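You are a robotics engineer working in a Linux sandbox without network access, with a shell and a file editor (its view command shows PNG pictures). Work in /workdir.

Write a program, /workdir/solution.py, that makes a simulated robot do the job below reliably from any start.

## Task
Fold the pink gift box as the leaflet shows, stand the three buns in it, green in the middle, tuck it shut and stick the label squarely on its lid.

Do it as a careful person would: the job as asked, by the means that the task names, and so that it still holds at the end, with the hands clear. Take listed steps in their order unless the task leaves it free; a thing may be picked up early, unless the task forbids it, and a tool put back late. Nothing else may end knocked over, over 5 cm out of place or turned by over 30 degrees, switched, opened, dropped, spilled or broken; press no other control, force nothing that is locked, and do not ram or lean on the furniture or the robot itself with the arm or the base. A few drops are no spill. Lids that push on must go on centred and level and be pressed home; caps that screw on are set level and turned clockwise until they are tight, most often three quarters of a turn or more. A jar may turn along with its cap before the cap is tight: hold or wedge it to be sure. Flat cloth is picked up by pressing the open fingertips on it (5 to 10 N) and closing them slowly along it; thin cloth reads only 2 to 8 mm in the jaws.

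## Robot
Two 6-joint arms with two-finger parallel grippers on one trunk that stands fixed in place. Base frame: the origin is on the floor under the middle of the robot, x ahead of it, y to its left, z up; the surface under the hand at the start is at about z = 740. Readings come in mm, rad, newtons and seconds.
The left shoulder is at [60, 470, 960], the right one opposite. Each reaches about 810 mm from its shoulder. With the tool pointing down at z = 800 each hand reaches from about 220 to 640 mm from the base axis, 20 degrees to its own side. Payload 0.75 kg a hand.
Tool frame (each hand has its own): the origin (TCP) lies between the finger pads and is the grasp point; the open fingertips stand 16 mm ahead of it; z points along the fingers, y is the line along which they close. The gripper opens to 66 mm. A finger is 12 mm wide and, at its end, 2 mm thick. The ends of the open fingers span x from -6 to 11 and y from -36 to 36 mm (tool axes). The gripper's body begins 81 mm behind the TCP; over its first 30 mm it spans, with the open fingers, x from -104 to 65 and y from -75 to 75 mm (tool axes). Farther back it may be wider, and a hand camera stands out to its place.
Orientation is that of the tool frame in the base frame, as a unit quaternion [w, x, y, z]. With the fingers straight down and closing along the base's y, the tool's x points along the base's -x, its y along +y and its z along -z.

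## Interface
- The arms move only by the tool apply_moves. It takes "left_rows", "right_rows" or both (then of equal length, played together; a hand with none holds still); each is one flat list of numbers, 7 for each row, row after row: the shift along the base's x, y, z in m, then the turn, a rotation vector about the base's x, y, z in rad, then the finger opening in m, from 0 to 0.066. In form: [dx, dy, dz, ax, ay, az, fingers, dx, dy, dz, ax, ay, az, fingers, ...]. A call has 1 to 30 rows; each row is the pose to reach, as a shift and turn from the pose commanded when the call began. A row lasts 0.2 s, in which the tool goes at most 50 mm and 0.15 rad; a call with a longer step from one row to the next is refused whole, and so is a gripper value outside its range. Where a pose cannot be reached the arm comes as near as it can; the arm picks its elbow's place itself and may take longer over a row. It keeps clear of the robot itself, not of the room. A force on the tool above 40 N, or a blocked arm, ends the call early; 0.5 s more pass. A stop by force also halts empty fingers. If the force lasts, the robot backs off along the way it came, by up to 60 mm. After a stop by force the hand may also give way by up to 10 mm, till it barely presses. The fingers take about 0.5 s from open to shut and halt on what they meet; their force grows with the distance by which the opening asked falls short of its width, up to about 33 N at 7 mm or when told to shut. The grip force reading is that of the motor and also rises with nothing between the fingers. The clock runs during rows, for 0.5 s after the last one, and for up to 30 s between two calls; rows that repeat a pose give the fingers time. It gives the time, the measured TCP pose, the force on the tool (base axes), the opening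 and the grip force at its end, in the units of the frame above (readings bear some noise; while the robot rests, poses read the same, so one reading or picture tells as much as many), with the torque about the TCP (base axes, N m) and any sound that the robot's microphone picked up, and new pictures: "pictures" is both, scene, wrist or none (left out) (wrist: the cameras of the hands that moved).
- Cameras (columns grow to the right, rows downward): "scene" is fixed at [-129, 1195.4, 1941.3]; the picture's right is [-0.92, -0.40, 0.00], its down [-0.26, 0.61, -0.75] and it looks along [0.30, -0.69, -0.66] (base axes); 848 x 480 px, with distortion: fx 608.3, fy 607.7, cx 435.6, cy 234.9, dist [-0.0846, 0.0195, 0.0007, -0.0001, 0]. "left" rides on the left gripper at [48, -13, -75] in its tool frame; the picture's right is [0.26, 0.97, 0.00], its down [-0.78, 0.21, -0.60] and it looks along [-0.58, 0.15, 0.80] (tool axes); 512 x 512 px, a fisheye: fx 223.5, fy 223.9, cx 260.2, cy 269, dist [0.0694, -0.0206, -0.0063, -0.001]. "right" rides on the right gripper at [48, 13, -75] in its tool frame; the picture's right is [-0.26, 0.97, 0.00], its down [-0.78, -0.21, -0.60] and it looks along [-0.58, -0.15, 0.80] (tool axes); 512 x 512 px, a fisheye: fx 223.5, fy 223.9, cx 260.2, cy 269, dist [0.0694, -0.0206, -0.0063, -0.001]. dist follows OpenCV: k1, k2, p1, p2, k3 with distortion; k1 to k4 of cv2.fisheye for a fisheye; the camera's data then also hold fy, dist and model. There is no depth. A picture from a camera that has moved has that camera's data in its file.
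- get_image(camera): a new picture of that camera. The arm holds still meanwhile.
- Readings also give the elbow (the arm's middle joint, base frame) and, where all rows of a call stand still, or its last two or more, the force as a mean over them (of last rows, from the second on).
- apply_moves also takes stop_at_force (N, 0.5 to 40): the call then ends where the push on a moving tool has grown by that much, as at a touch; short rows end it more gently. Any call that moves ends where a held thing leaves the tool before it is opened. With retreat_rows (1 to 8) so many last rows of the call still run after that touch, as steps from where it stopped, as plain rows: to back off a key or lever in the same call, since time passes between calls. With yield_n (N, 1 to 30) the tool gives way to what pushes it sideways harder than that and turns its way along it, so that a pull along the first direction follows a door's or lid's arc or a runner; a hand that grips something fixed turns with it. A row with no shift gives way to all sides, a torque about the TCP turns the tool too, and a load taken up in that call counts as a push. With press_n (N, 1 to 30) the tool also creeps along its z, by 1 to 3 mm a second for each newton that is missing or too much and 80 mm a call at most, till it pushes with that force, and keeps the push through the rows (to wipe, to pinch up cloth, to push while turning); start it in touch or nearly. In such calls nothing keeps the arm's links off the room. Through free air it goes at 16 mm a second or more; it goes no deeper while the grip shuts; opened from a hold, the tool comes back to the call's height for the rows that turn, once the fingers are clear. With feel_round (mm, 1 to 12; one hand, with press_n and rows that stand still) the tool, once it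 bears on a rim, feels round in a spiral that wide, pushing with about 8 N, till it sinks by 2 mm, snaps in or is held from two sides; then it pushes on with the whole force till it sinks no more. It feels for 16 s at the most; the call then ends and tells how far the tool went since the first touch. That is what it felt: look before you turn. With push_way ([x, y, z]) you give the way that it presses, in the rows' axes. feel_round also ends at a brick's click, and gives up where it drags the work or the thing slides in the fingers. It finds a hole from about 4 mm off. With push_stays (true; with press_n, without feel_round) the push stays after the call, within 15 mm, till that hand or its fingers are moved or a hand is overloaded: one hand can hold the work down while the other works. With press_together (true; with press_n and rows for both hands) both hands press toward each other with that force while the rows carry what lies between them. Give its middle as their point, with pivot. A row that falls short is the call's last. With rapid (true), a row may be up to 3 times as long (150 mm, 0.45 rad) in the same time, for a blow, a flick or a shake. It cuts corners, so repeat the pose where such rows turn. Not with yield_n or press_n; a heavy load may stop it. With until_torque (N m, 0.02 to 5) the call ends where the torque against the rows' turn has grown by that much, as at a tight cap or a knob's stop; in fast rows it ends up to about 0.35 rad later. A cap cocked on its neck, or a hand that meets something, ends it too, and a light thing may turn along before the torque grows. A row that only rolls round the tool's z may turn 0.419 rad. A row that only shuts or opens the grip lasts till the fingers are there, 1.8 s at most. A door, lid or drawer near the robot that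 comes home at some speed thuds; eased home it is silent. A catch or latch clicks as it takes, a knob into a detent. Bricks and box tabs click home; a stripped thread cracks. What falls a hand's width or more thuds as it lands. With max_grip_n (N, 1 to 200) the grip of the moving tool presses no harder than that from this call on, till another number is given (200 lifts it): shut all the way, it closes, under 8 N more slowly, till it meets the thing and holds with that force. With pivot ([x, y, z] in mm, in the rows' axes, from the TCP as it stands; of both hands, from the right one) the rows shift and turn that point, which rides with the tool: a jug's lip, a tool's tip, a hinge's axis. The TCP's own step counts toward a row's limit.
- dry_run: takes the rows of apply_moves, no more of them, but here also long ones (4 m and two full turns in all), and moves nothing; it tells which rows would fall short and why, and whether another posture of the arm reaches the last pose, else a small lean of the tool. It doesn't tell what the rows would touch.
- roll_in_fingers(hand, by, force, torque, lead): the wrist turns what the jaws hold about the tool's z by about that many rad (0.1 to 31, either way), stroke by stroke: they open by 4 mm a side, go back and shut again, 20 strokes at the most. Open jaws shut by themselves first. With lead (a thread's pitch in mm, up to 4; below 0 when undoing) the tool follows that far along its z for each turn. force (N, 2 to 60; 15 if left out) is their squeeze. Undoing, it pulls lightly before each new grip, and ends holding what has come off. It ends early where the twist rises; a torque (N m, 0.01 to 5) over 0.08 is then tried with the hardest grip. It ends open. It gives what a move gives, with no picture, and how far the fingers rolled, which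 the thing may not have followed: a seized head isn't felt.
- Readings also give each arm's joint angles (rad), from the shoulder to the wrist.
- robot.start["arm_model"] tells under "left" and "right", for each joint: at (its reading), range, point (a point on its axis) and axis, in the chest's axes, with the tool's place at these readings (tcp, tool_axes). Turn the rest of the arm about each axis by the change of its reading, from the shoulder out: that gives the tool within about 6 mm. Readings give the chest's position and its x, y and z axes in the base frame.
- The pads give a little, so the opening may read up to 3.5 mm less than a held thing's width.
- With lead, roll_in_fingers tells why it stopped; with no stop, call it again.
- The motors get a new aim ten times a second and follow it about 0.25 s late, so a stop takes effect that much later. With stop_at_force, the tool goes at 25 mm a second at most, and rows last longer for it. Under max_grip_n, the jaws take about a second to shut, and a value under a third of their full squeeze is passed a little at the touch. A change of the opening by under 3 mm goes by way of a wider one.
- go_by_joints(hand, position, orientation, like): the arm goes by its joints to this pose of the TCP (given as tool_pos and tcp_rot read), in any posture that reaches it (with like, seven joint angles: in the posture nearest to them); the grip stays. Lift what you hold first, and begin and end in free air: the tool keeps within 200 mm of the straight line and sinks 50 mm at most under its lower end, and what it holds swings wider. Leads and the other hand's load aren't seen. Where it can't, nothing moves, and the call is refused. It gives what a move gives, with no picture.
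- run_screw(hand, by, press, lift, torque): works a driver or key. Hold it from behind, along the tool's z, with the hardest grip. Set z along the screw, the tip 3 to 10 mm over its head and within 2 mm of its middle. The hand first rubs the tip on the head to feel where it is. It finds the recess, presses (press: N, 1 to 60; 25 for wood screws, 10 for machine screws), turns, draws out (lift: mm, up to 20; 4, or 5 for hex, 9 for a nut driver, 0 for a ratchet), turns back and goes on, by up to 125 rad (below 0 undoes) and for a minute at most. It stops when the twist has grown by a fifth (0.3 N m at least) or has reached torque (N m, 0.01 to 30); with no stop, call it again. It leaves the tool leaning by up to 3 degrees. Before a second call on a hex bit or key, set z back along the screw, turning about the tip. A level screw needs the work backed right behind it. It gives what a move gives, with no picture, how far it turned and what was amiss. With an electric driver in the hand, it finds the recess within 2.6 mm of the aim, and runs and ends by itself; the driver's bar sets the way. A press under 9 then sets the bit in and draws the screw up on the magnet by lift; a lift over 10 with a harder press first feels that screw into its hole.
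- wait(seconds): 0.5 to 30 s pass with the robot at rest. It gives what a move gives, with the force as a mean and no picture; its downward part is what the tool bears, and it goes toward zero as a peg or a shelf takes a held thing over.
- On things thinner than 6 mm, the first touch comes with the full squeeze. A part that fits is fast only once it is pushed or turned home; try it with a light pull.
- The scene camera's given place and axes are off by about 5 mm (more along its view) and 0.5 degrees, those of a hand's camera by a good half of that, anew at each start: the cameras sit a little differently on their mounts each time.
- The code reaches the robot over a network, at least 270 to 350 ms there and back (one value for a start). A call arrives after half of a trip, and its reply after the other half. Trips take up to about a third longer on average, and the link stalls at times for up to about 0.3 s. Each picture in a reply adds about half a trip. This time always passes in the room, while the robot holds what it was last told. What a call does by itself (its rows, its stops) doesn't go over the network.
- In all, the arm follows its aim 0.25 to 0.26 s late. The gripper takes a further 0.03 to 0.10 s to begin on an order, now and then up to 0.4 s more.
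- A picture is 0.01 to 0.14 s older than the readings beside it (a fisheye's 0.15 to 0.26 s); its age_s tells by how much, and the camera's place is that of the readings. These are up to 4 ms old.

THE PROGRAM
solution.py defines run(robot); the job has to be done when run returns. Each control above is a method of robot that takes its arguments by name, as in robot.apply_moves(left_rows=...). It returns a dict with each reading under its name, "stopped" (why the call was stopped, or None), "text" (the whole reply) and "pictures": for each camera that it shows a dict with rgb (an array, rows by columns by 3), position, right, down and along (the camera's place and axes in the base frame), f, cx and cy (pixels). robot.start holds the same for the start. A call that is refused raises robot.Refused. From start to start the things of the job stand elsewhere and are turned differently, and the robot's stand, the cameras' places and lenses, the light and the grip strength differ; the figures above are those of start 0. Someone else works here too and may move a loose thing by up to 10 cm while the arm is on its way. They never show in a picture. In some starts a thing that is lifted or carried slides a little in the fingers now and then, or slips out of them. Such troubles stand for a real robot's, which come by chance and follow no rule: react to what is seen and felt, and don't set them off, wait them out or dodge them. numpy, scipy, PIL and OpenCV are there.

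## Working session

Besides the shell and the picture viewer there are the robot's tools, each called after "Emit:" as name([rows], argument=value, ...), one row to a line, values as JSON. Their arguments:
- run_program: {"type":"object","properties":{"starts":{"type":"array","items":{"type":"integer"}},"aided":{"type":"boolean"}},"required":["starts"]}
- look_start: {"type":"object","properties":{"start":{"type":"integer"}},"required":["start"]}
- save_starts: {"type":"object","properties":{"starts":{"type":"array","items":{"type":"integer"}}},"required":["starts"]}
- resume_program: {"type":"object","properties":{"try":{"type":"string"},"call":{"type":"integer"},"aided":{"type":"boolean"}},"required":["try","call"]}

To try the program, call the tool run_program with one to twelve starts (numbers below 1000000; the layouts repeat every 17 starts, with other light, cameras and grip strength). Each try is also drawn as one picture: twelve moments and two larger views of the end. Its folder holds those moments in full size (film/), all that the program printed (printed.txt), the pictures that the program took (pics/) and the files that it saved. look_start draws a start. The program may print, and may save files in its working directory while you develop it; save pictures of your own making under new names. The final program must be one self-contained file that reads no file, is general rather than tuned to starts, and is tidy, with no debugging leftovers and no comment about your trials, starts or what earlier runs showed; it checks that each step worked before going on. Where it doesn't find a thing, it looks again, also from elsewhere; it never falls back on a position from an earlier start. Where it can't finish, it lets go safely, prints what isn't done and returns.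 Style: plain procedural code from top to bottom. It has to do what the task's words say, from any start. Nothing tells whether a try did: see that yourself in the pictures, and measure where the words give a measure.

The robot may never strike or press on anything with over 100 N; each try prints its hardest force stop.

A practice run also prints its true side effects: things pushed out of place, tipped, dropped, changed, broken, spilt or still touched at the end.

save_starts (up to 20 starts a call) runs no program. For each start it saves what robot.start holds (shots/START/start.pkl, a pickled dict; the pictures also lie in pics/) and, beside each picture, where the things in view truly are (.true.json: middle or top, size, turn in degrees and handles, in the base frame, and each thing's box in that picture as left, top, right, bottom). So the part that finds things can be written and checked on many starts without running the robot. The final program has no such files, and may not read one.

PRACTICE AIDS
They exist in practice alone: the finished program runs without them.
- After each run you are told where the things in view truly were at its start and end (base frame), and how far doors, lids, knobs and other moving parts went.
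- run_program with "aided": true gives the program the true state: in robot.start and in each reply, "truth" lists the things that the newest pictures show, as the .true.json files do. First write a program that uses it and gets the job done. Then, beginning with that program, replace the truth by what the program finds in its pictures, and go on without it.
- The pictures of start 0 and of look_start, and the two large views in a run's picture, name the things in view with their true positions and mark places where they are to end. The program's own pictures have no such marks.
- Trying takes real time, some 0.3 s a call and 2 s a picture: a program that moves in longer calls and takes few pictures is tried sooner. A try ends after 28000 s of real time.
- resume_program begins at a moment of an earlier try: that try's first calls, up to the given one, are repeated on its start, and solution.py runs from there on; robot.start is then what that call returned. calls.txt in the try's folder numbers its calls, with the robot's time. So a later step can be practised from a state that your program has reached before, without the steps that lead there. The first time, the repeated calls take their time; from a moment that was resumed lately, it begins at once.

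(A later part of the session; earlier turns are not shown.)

```bash
cd /workdir && wc -l src/*.py && ls dev | head -80 && cat b.sh f.sh l.sh g.sh
```

```text
  409 src/10_arm.py
  243 src/20_see.py
  116 src/30_box.py
  256 src/35_fit.py
   77 src/37_spots.py
  433 src/40_fold.py
  162 src/50_buns.py
  153 src/60_lid.py
  124 src/70_label.py
   37 src/75_run.py
  133 src/80_dev.py
 2143 total
a1.py
a2.py
a3.py
a4.py
a5.py
a6.py
a7.py
all.py
cal.pkl
cam.py
col.py
crop.py
e1.py
e10.py
e11.py
e12.py
e13.py
e14.py
e15.py
e16.py
e17.py
e18.py
e19.py
e2.py
e20.py
e21.py
e22.py
e23.py
e24.py
e25.py
e3.py
e30.py
e31.py
e32.py
e33.py
e34.py
e4.py
e5.py
e6.py
e7.py
e8.py
e9.py
f.py
fake.py
from.txt
geom.py
hsearch.py
im.py
kin.py
lib0.py
lib1.py
mkset.py
ov.py
pnp0.py
psearch.py
q.py
search.py
set.pkl
sol.py
srch.py
t1.py
t2.py
t3.py
tab.py
tr.py
tv.py
tv2.py
u.py
v2.py
v3.py
v4.py
v_leaf.py
#!/bin/bash
# dev build: b.sh experiment.py
cd /workdir; cat src/[1-7]*.py src/80_dev.py > dev/sol.py; cat dev/sol.py dev/$1 > solution.py; python3 -m py_compile solution.py
#!/bin/bash
# fake runs on layouts; output /tmp/fake/N.txt
cd /workdir; echo "$@" | tr ' ' '\n' | OMP_NUM_THREADS=1 OPENBLAS_NUM_THREADS=1 xargs -P2 -I{} sh -c 'python3 dev/fake.py {} > /tmp/fake/{}.txt 2>&1'
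for n in "$@"; do echo "$n: $(tail -1 /tmp/fake/$n.txt | cut -c1-30) $(grep -h 'TROUBLE\|Error\|Trouble\|side y\|tight' /tmp/fake/$n/log.txt | cut -c1-140 | tr '\n' ';') $(grep -h 'label [0-9]' /tmp/fake/$n/log.txt | cut -c1-15)"; done
#!/bin/bash
cd /workdir; n=$(ls runs | tail -1 | cut -c1-3); for d in runs/${1:-$n}_*; do echo "== $d"; grep '^\[' $d/log.txt | cut -c1-${2:-170}; done; date +%H:%M
#!/bin/bash
# g.sh PATTERN [run] [width]: matching log lines of all starts of a run
cd /workdir; n=$(ls runs | tail -1 | cut -c1-3); for d in runs/${2:-$n}*; do echo "== ${d#runs/}"; grep '^\[' $d/log.txt | grep -E "$1" | sed -E "${SED:-s/ miss .* g / g /}" | cut -c1-${3:-150}; done; date +%H:%M
```

```bash
cd /workdir && cat src/10_arm.py src/30_box.py
```

```text
import re

import cv2
import numpy as np
from scipy.spatial.distance import cdist
from scipy.spatial.transform import Rotation

HANDS = ("left", "right")
SIDE = {"left": 1, "right": -1}
OTHER = {"left": "right", "right": "left"}
TABLE = 740.0
UP = np.array([0.0, 0.0, 1.0])
DOWN = np.diag([-1.0, 1.0, -1.0])

# The arm: link lengths (mm), joint limits (rad), friction dead bands (rad), give (rad per N mm).
UPPER, KNEE = np.hypot(300, 59.55), np.arctan2(59.55, 300)
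FORE, HAND = 300.0, 199.7
TIP = np.array([3.0, 0.0, 16.0])
Q_LOW = np.array([-3.0, -1.78, 0.32, -3.0, -1.8, -3.0])
Q_HIGH = np.array([3.0, 1.2, 3.05, 3.0, 2.16, 3.0])
DEAD_BAND = np.array([4.6, 11.7, 7.1, 1.5, 1.1, 4.5]) / 1000
GIVE = 1 / np.array([43e3, 200e3, 170e3, 78e3, 37e3, 10.4e3])

# What the program knows: the robot, its last reply, both arms, the box.
W = {}


class Trouble(Exception):
    """A step did not work out."""


# ---------------------------------------------------------------- geometry

def rot_x(a):
    c, s = np.cos(a), np.sin(a)
    return np.array([[1, 0, 0], [0, c, -s], [0, s, c]])


def rot_y(a):
    c, s = np.cos(a), np.sin(a)
    return np.array([[c, 0, s], [0, 1, 0], [-s, 0, c]])


def rot_z(a):
    c, s = np.cos(a), np.sin(a)
    return np.array([[c, -s, 0], [s, c, 0], [0, 0, 1]])


def rx(deg):
    return rot_x(np.radians(deg))


def ry(deg):
    return rot_y(np.radians(deg))


def rz(deg):
    return rot_z(np.radians(deg))


def turn(vector):
    return cv2.Rodrigues(np.asarray(vector, float))[0]


def turn_of(R):
    return Rotation.from_matrix(R).as_rotvec()


def vec(*values):
    return np.array(values, float)


def norm(v):
    return np.linalg.norm(v, axis=-1)


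def unit(v):
    return v / (norm(v)[..., None] + 1e-12)


def aim(heading, lean, roll=0):
    """Fingers leaning from straight down toward a heading; at roll 0 the camera trails them."""
    return rz(heading) @ ry(-lean) @ DOWN @ rz(roll)


# ---------------------------------------------------------------- kinematics

def chain(hand, q):
    """TCP, tool axes, joint points and joint axes of the nominal arm."""
    s = -SIDE[hand]
    shoulder = vec(60, -470 * s, 960)
    A = rot_z(s * q[0])
    B = A @ rot_y(q[1])
    C = B @ rot_y(q[2])
    D = C @ rot_z(s * q[3])
    E = D @ rot_y(q[4])
    R = E @ rot_z(s * q[5])
    elbow = shoulder + B @ vec(59.55, 0, 300)
    wrist = elbow + C[:, 2] * FORE
    points = np.array([shoulder, shoulder, elbow, wrist, wrist, wrist])
    axes = np.array([s * A[:, 2], B[:, 1], C[:, 1], s * C[:, 2], D[:, 1], s * E[:, 2]])
    return wrist + R[:, 2] * HAND, R, points, axes


def jacobian(hand, q, ahead=(0, 0, 0)):
    p, R, points, axes = chain(hand, q)
    return np.vstack([np.cross(axes, p + R @ ahead - points).T, axes.T])


def nominal_joints(hand, p, R):
    """Joints of the nominal arm for a TCP pose, in both postures of the wrist."""
    s = -SIDE[hand]
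    w = p - R[:, 2] * HAND - vec(60, -470 * s, 960)
    c = (w @ w - UPPER ** 2 - FORE ** 2) / (2 * UPPER * FORE)
    if abs(c) > 1:
        return []
    bend = np.arccos(c)
    pitch = np.arctan2(np.hypot(w[0], w[1]), w[2]) - np.arctan2(FORE * np.sin(bend), UPPER + FORE * c)
    yaw = np.arctan2(w[1], w[0])
    M = (rot_z(yaw) @ rot_y(pitch + bend)).T @ R
    return [vec(s * yaw, pitch - KNEE, bend + KNEE, s * np.arctan2(f * M[1, 2], f * M[0, 2]),
                f * np.arccos(np.clip(M[2, 2], -1, 1)), s * np.arctan2(f * M[2, 1], -f * M[2, 0]))
            for f in (1, -1)]


def sag(hand, q):
    """How far each joint rests beyond its command under the arm's weight."""
    _, R, points, axes = chain(hand, q)
    lever = np.cross(-UP, axes)
    return (lever @ R[:, 0] * vec(0, -0.6, 1.2, -1.4, -1.0, -4.2)
            + lever @ R[:, 2] * vec(0, 2.2, 3.1, 10.3, 5.9, 0)
            + lever @ (points[3] - points[2]) * vec(0, 12.7, 7.4, 0, 0, 0) / 300
            + lever @ (points[2] - points[0]) * vec(0, 14.6, 0, 0, 0, 0) / 300) / 1000


def tip_pose(hand, q, cal=None):
    """True fingertip pose at joint readings q.

    cal: joint offsets (0:6, mrad), shift and turn of the arm's foot (6:12), of its camera (12:18).
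    """
    cal = W[hand]["cal"] if cal is None else cal
    p, R = chain(hand, q + cal[:6] / 1000)[:2]
    B, foot = turn(cal[9:12] / 1000), vec(60, 470 * SIDE[hand], 830)
    return foot + cal[6:9] + B @ (p + R @ TIP - foot), B @ R


def postures(hand, p, R):
    """All joint readings that put the true fingertips at a pose."""
    cal = W[hand]["cal"]
    B, foot = turn(cal[9:12] / 1000), vec(60, 470 * SIDE[hand], 830)
    both = nominal_joints(hand, foot + B.T @ (p - R @ TIP - foot - cal[6:9]), B.T @ R)
    return [q for q in (q - cal[:6] / 1000 for q in both) if (q > Q_LOW).all() and (q < Q_HIGH).all()]


def joints_for(hand, p, R, near):
    """The posture for a pose that is nearest to `near`, or None if the pose is out of reach."""
    return min(postures(hand, p, R), key=lambda q: np.abs(q - near).sum(), default=None)


def read_tcp(reply, hand):
    w, x, y, z = reply[hand + "_tcp_rot"]
    return vec(*reply[hand + "_tool_pos"]), Rotation.from_quat([x, y, z, w]).as_matrix()


def read_joints(reply, hand):
    """The joint readings, sharpened by the finer reading of the tool's pose."""
    q = np.delete(vec(*reply[hand + "_joint angles"]), 2)
    p, R = chain(hand, q)[:2]
    p_read, R_read = read_tcp(reply, hand)
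    weight = vec(6, 6, 6, 800, 800, 800)
    J = jacobian(hand, q) * weight[:, None]
    miss = np.r_[p_read - p, turn_of(R_read @ R.T)] * weight
    return q + np.linalg.solve(J.T @ J + np.eye(6) * 1400 ** 2, J.T @ miss)


# ---------------------------------------------------------------- motion

def begin(robot):
    W.clear()
    W.update(robot=robot, folds=dict.fromkeys(NAMES[1:], 0.0), doubts=set(), fixed=set(), things={}, buns=[], clicks=0)
    for hand in HANDS:
        q = read_joints(robot.start, hand)
        W[hand] = dict(cal=np.zeros(18), goal=q, gap=66.0, push=np.zeros(3), trim=np.zeros(6),
                       way=np.zeros(6), command=(chain(hand, q - sag(hand, q))[0], DOWN), drift=0)
    take_reply(robot.start)


def take_reply(reply):
    W["reply"] = reply
    for hand in HANDS:
        W[hand]["q"] = read_joints(reply, hand)


def tip(hand):
    """Where the fingertips are."""
    return tip_pose(hand, W[hand]["q"])


def goal(hand):
    """Where the fingertips were last sent."""
    return tip_pose(hand, W[hand]["goal"])


def command_for(hand, q, way, push):
    """The TCP command under which the joints come to q and the fingertips push as told."""
    load = GIVE * (jacobian(hand, q, TIP)[:3].T @ push)
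    ordered = q + DEAD_BAND * way - sag(hand, q) + load + W[hand]["trim"]
    return chain(hand, np.clip(ordered, Q_LOW - 0.03, Q_HIGH + 0.015))[:2]


def step_toward(start, end):
    """The pose on the way from start to end that one row can reach."""
    shift, swing = end[0] - start[0], turn_of(end[1] @ start[1].T)
    part = 1 / max(norm(shift) / 49, norm(swing) / 0.145, 1)
    return start[0] + part * shift, turn(part * swing) @ start[1]


def play(tracks, hold=0, **options):
    """Send rows of (joints, gap, push) per hand. A hand without a track rests in its dead band."""
    count, first = max(len(track) for track in tracks.values()) + hold, 0
    while first < count:
        rows, end = {}, min(first + 30, count)
        for hand in HANDS:
            arm = W[hand]
            if hand not in tracks:
                if not arm["way"].any() or options.get("pictures") == "wrist":
                    continue
                arm["way"] = np.zeros(6)
            track = tracks.get(hand) or [(arm["goal"], arm["gap"], arm["push"])]
            p0, R0 = arm["command"]
            rows[hand + "_rows"] = []
            for k in range(first, end):
                q, arm["gap"], arm["push"] = track[min(k, len(track) - 1)]
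                arm["way"] = np.clip(arm["way"] + (q - arm["goal"]) / 0.0006, -1, 1)
                arm["goal"] = q
                p, R = arm["command"] = step_toward(arm["command"], command_for(hand, q, arm["way"], arm["push"]))
                row = np.r_[(p - p0) / 1000, turn_of(R @ R0.T), np.clip(arm["gap"], 0, 66) / 1000]
                rows[hand + "_rows"] += row.tolist()
        reply = W["robot"].apply_moves(**rows, **{k: v for k, v in options.items() if end == count or k != "pictures"})
        take_reply(reply)
        W["clicks"] += "click" in str(reply.get("heard"))
        why = reply["stopped"] or " ".join(reply[key] for key in reply if "out of reach" in key)
        # Card that springs off a finger also ends a call; the rest of the rows is then sent again.
        loose = re.search(r"row (\d+).*held thing left", why)
        for hand in HANDS:
            if why and hand + "_rows" in rows:
                arm = W[hand]
                arm.update(drift=0, trim=np.zeros(6))
                arm["command"] = command_for(hand, arm["q"], np.zeros(6), np.zeros(3))
                if not loose:
                    arm.update(goal=arm["q"], way=np.zeros(6), push=np.zeros(3))
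        if why and not loose:
            raise Trouble("the arm stopped: " + why)
        first = first + int(loose.group(1)) if loose else end
        count += bool(loose) and first >= count
    return reply


def pose(p=None, R=None, gap=None, push=(0, 0, 0)):
    """A waypoint for the fingertips; what is left out stays as it is."""
    return dict(p=p, R=R, gap=gap, push=vec(*push))


def plan(paths, speed, begins=None):
    """Rows along straight lines through each hand's waypoints; hands reach their n-th together."""
    tracks = {hand: [] for hand in paths}
    begins = begins or {hand: W[hand]["goal"] for hand in paths}
    state = {hand: (*tip_pose(hand, q), W[hand]["gap"], W[hand]["push"], q) for hand, q in begins.items()}
    for k in range(max(len(path) for path in paths.values())):
        ends, steps = {}, 1
        for hand, path in paths.items():
            point, (p0, R0, gap0, push0, _) = path[min(k, len(path) - 1)], state[hand]
            p, R, gap = (old if point[key] is None else point[key]
                         for key, old in (("p", p0), ("R", R0), ("gap", gap0)))
            ends[hand] = (p, R, gap, point["push"])
            steps = max(steps, norm(p - p0) / (0.2 * speed), norm(turn_of(R @ R0.T)) / 0.1,
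                        abs(gap - gap0) / (0.4 * speed), norm(point["push"] - push0) / 4)
        steps = int(np.ceil(steps - 1e-6))
        for hand, (p, R, gap, push) in ends.items():
            p0, R0, gap0, push0, q = state[hand]
            swing = turn_of(R @ R0.T)
            for t in np.arange(1, steps + 1) / steps:
                after = joints_for(hand, p0 + (p - p0) * t, turn(swing * t) @ R0, q)
                if after is None or np.abs(after - q).max() > 0.7:
                    raise Trouble("the %s hand cannot reach %s" % (hand, np.round(p0 + (p - p0) * t)))
                q = after
                tracks[hand].append((q, gap0 + (gap - gap0) * t, push0 + (push - push0) * t))
            state[hand] = (p, R, gap, push, q)
    return tracks


def move(hand, *path, speed=100, **options):
    return play(plan({hand: path}, speed), **options)


def move_both(paths, speed=100, **options):
    return play(plan(paths, speed), **options)


def posture_for(hand, path):
    """The posture at a path's first waypoint from which the hand best follows the rest."""
    best, lowest = None, np.inf
    for q in postures(hand, path[0]["p"], path[0]["R"]):
        try:
            rows = np.array([row[0] for row in plan({hand: path}, 200, {hand: q})[hand]])
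        except Trouble:
            continue
        room = np.minimum(rows - Q_LOW, Q_HIGH - rows)[:, 3:].min()
        cost = np.abs(q - W[hand]["goal"]).sum() + 2 * abs(q[3]) + 30 * max(0.3 - room, 0)
        if cost < lowest:
            best, lowest = q, cost
    if best is None:
        raise Trouble("the %s hand cannot work at %s" % (hand, np.round(path[0]["p"])))
    return best


def free_way(hand, end, bulge, steps):
    """Joints on the way to a posture: the wrist's turn evenly, the fingertips keep to a bulged line."""
    start, rows = W[hand]["goal"], []
    a, b = tip_pose(hand, start)[0], tip_pose(hand, end)[0]
    for t in np.arange(1, steps + 1) / steps:
        part = t * t * (3 - 2 * t) if bulge.any() else t
        q, line = start + (end - start) * part, a + (b - a) * part + bulge * (1 - (2 * t - 1) ** 4)
        for _ in range(4):
            J = jacobian(hand, q, TIP)[:3, :3]
            q[:3] += np.linalg.solve(J.T @ J + np.eye(3) * 30 ** 2, J.T @ (line - tip_pose(hand, q)[0]))
            q = np.clip(q, Q_LOW, Q_HIGH)
        rows.append(q)
    return rows


def best_bulge(hand, end):
    """The smallest detour that keeps the hand clear of things."""
    things, s = obstacles(hand), SIDE[hand]
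    best = (-np.inf, None)
    for bulge in ((0, 0, 0), (0, 0, 40), (-40, 0, 30), (0, 50 * s, 30), (0, 0, 90), (-80, 0, 50), (0, 100 * s, 50),
                  (-70, 80 * s, 50), (0, 0, 150), (-60, 60 * s, 140), (0, 0, 210)):
        room = [clearance(hand, q, things) for q in [W[hand]["goal"]] + free_way(hand, end, vec(*bulge), 16)]
        best = max(best, (min(room[1:-1]), bulge))
        if best[0] >= min(room[0] - 2, room[-1] - 2, 20):
            break
    if best[0] < 5: print("tight travel", hand, best, room[0], room[-1])  # DEV
    return vec(*best[1])


def travel(paths, **options):
    """Go through free air to each path's first waypoint, in the posture that suits the rest of the path."""
    ends = {hand: posture_for(hand, path) for hand, path in paths.items()}
    bulges = {hand: best_bulge(hand, end) for hand, end in ends.items()}
    steps = 2
    for hand, end in ends.items():
        rows = [W[hand]["goal"]] + free_way(hand, end, bulges[hand], 16)
        for q0, q in zip(rows, rows[1:]):
            (p0, R0), (p, R) = tip_pose(hand, q0), tip_pose(hand, q)
            steps = max(steps, 16 * max(norm(p - p0) / 36, norm(turn_of(R @ R0.T)) / 0.115, np.abs(q - q0).max() / 0.2))
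    tracks = {}
    for hand, end in ends.items():
        gap = W[hand]["gap"] if paths[hand][0]["gap"] is None else paths[hand][0]["gap"]
        tracks[hand] = [(q, gap, np.zeros(3)) for q in free_way(hand, end, bulges[hand], int(np.ceil(steps)))]
        W[hand]["trim"] = np.zeros(6)
    for hand, end in ends.items():
        if end[4] * W[hand]["goal"][4] < 0:
            tracks[hand] = flip_wrist(hand, tracks[hand])
    reply = play(tracks, **options)
    for hand in ends:
        learn_command(hand)
    return reply


def flip_wrist(hand, track):
    """Follow a track through the stretched wrist, where the arm must go by its joints; gives the rest of it."""
    arm = W[hand]
    bends = np.array([q[4] for q, _, _ in track]) * np.sign(arm["goal"][4])
    before, after = (bends > 0.2).sum(), min((bends > -0.2).sum(), len(track) - 1)
    if before:
        play({hand: track[:before]})
    q = track[after][0]
    p, R = command_for(hand, q, np.zeros(6), np.zeros(3))
    take_reply(W["robot"].go_by_joints(hand=hand, position=p.tolist(), like=np.insert(q, 2, 0).tolist(),
                                       orientation=np.roll(Rotation.from_matrix(R).as_quat(), 1).tolist()))
    print("flip", hand, (arm["q"] - q) * 100, tip(hand)[0] - tip_pose(hand, q)[0], W["reply"]["time_s"])  # DEV
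    arm.update(command=(p, R), goal=q, way=np.zeros(6), drift=0)
    return track[after:]


def learn_command(hand):
    """In free air, what the hand misses its goal by tells where the robot's own command stands."""
    arm = W[hand]
    arm["drift"] += 1
    gain = max(1 / arm["drift"], 0.15)
    (p, R), (p_goal, R_goal) = chain(hand, arm["q"])[:2], chain(hand, arm["goal"])[:2]
    if gain == 1: print("drift", hand, p - p_goal, 1000 * turn_of(R @ R_goal.T))  # DEV
    arm["command"] = (arm["command"][0] + gain * (p - p_goal),
                      turn(gain * turn_of(R @ R_goal.T)) @ arm["command"][1])


def settle(*hands, within=0.7, tries=3):
    """Trim the command until the hands, which must be free to move, stand at their goals."""
    for _ in range(tries):
        off = [hand for hand in hands if norm(tip(hand)[0] - goal(hand)[0]) > within]
        if not off:
            return
        for hand in off:
            arm = W[hand]
            miss = arm["goal"] - arm["q"]
            back = miss * arm["way"] <= 0
            arm["trim"] = arm["trim"] + miss * (np.abs(arm["way"]) > 0.5)
            arm["way"] = np.where(back, np.clip(miss / 0.001, -1, 1), arm["way"])
        play({hand: [] for hand in off}, hold=1)


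# ---------------------------------------------------------------- the box as hinged panels

def cos(deg):
    return np.cos(np.radians(deg))


def sin(deg):
    return np.sin(np.radians(deg))


def oblong(x0, x1, y0, y1):
    return [(x0, y0), (x1, y0), (x1, y1), (x0, y1)]


def list_panels():
    """Name: parent, a point of the hinge, the way out from it and the outline, all in the flat blank."""
    flap = [(208.5, 87.8), (239, 87.8), (246, 86.5), (253, 82), (258, 75), (260, 66)]
    panels = {
        "floor": (None, (0, 0), (1, 0), oblong(-51.5, 51.5, -103.5, 103.5)),
        "front wall": ("floor", (-51.5, 0), (-1, 0), oblong(-110, -51.5, -101, 101)),
        "back wall": ("floor", (51.5, 0), (1, 0), oblong(51.5, 110, -101, 101)),
        "lid": ("back wall", (110, 0), (1, 0), oblong(110, 208.5, -93.2, 93.2)),
        "tuck flap": ("lid", (208.5, 0), (1, 0), [(x, -y) for x, y in flap] + flap[::-1])}
    ear = [(55, 100), (107.5, 100), (106, 123), (92, 147.7), (58.5, 147.7), (55, 144)]
    wing = [(112, 92), (202.5, 92), (185, 141.3), (154.5, 141.3), (131, 125.5), (119.5, 112), (114, 104)]
    for side, s in SIDE.items():
        for name, parent, hinge, outline in (
                ("front ear", "front wall", 100, [(-x, y) for x, y in ear[::-1]]),
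                ("back ear", "back wall", 100, ear),
                ("lid wing", "lid", 92, wing),
                ("outer wall", "floor", 103.5, oblong(-53.3, 53.3, 103.5, 161.5)),
                ("wall top", side + " outer wall", 161.5, oblong(-49, 49, 161.5, 168)),
                ("inner wall", side + " wall top", 168, [(-49, 168), (49, 168), (46, 224.2), (-46, 224.2)])):
            panels[side + " " + name] = (parent, (0, s * hinge), (0, s), [(x, s * y) for x, y in outline[::s]])
    return {name: (parent, vec(*hinge, CARD / 2), vec(*out, 0), np.array(outline, float))
            for name, (parent, hinge, out, outline) in panels.items()}


PANELS = list_panels()


def panel_frame(name, folds):
    """Shift and turn that take a panel's points from the flat blank into the box's axes."""
    parent, hinge, out, _ = PANELS[name]
    if parent is None:
        return np.zeros(3), np.eye(3)
    shift, R = panel_frame(parent, folds)
    fold = turn(np.cross(out, UP) * np.radians(folds.get(name, 0)))
    return shift + R @ (hinge - fold @ hinge), R @ fold


# ---------------------------------------------------------------- poses in the box's axes
# Both hands use the same figures: y and all azimuths count toward the hand's own side.

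def grip_axes(wrist, lean, camera):
    """Tool axes with the wrist leaning toward one azimuth and the camera facing out at another."""
    return rz(wrist) @ ry(lean) @ rz(camera - 180 - wrist) @ DOWN


def at(hand, point, R=None, gap=None, push=(0, 0, 0), finger=0):
    """A waypoint in the box's axes. With finger = +1 or -1 the point is that fingertip's inner edge."""
    origin, B = box_frame(W["place"])
    mirror = np.diag([1.0, SIDE[hand], 1.0])
    B = B @ mirror
    point = vec(*point) - (finger * gap / 2 * R[:, 1] if finger else 0)
    return pose(origin + B @ point, None if R is None else B @ R @ mirror, gap, B @ vec(*push))


def in_box(hand, p):
    origin, B = box_frame(W["place"])
    return (p - origin) @ B * vec(1, SIDE[hand], 1)


# ---------------------------------------------------------------- keeping clear

def panel_samples(outline, step):
    low, high = outline.min(0) + 0.5, outline.max(0) - 0.5
    grid = [np.linspace(a, b, int((b - a) / step) + 2) for a, b in zip(low, high)]
    return np.array([(x, y, CARD / 2) for x in grid[0] for y in grid[1]
                     if cv2.pointPolygonTest(outline.astype(np.float32), (x, y), True) > -3])


def hand_balls(hand, q):
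    """The gripper as balls (x, y, z, radius): fingers, rail, cameras, body and what it carries."""
    half = W[hand]["gap"] / 2
    balls = [(0, s * (half + r / 2), -back, r) for s in (1, -1) for back, r in ((6, 7), (22, 12), (45, 19), (78, 26))]
    balls += [(x, y, -105, 17) for x in (-16, 16) for y in (-64, -40, 40, 64)]
    balls += [(45, y, -100, 20) for y in (-12, 12)] + [(x, 0, -132, 33) for x in (-50, -85)]
    balls += [(0, 0, -back, 42) for back in (130, 175, 220)]
    balls += [(0, 0, -8, 28)] * int(W["reply"][hand + "_finger_gap"] > W[hand]["gap"] + 8)
    balls, (p, R) = np.array(balls, float), tip_pose(hand, q)
    return np.c_[p + balls[:, :3] @ R.T, balls[:, 3]]


def obstacles(hand):
    """The other hand, the box and the loose things as balls."""
    balls = [hand_balls(OTHER[hand], W[OTHER[hand]]["goal"])] + list(W["things"].values())
    balls += [[np.r_[p + 14 * UP, 28]] for _, p in W["buns"]]
    if "place" in W:
        origin, B = box_frame(W["place"])
        for name, (_, _, _, outline) in PANELS.items():
            shift, P = panel_frame(name, W["folds"])
            points = origin + (shift + panel_samples(outline, 14) @ P.T) @ B.T
            balls.append(np.c_[points, np.full(len(points), 3)])
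    return np.vstack(balls)


def clearance(hand, q, things):
    """The room between a hand and those things, the robot's own plate and the leaflet's stand."""
    balls = hand_balls(hand, q)
    x, y, z, r = balls.T
    plate = np.maximum(x - 185, z - 835)
    stand = np.maximum(0.9 * (650 - x) + 0.4 * (z - TABLE), np.abs(y - 60) - 230)
    return ((np.minimum(np.minimum(plate, stand), (cdist(balls[:, :3], things[:, :3]) - things[:, 3]).min(1))) - r).min()
```

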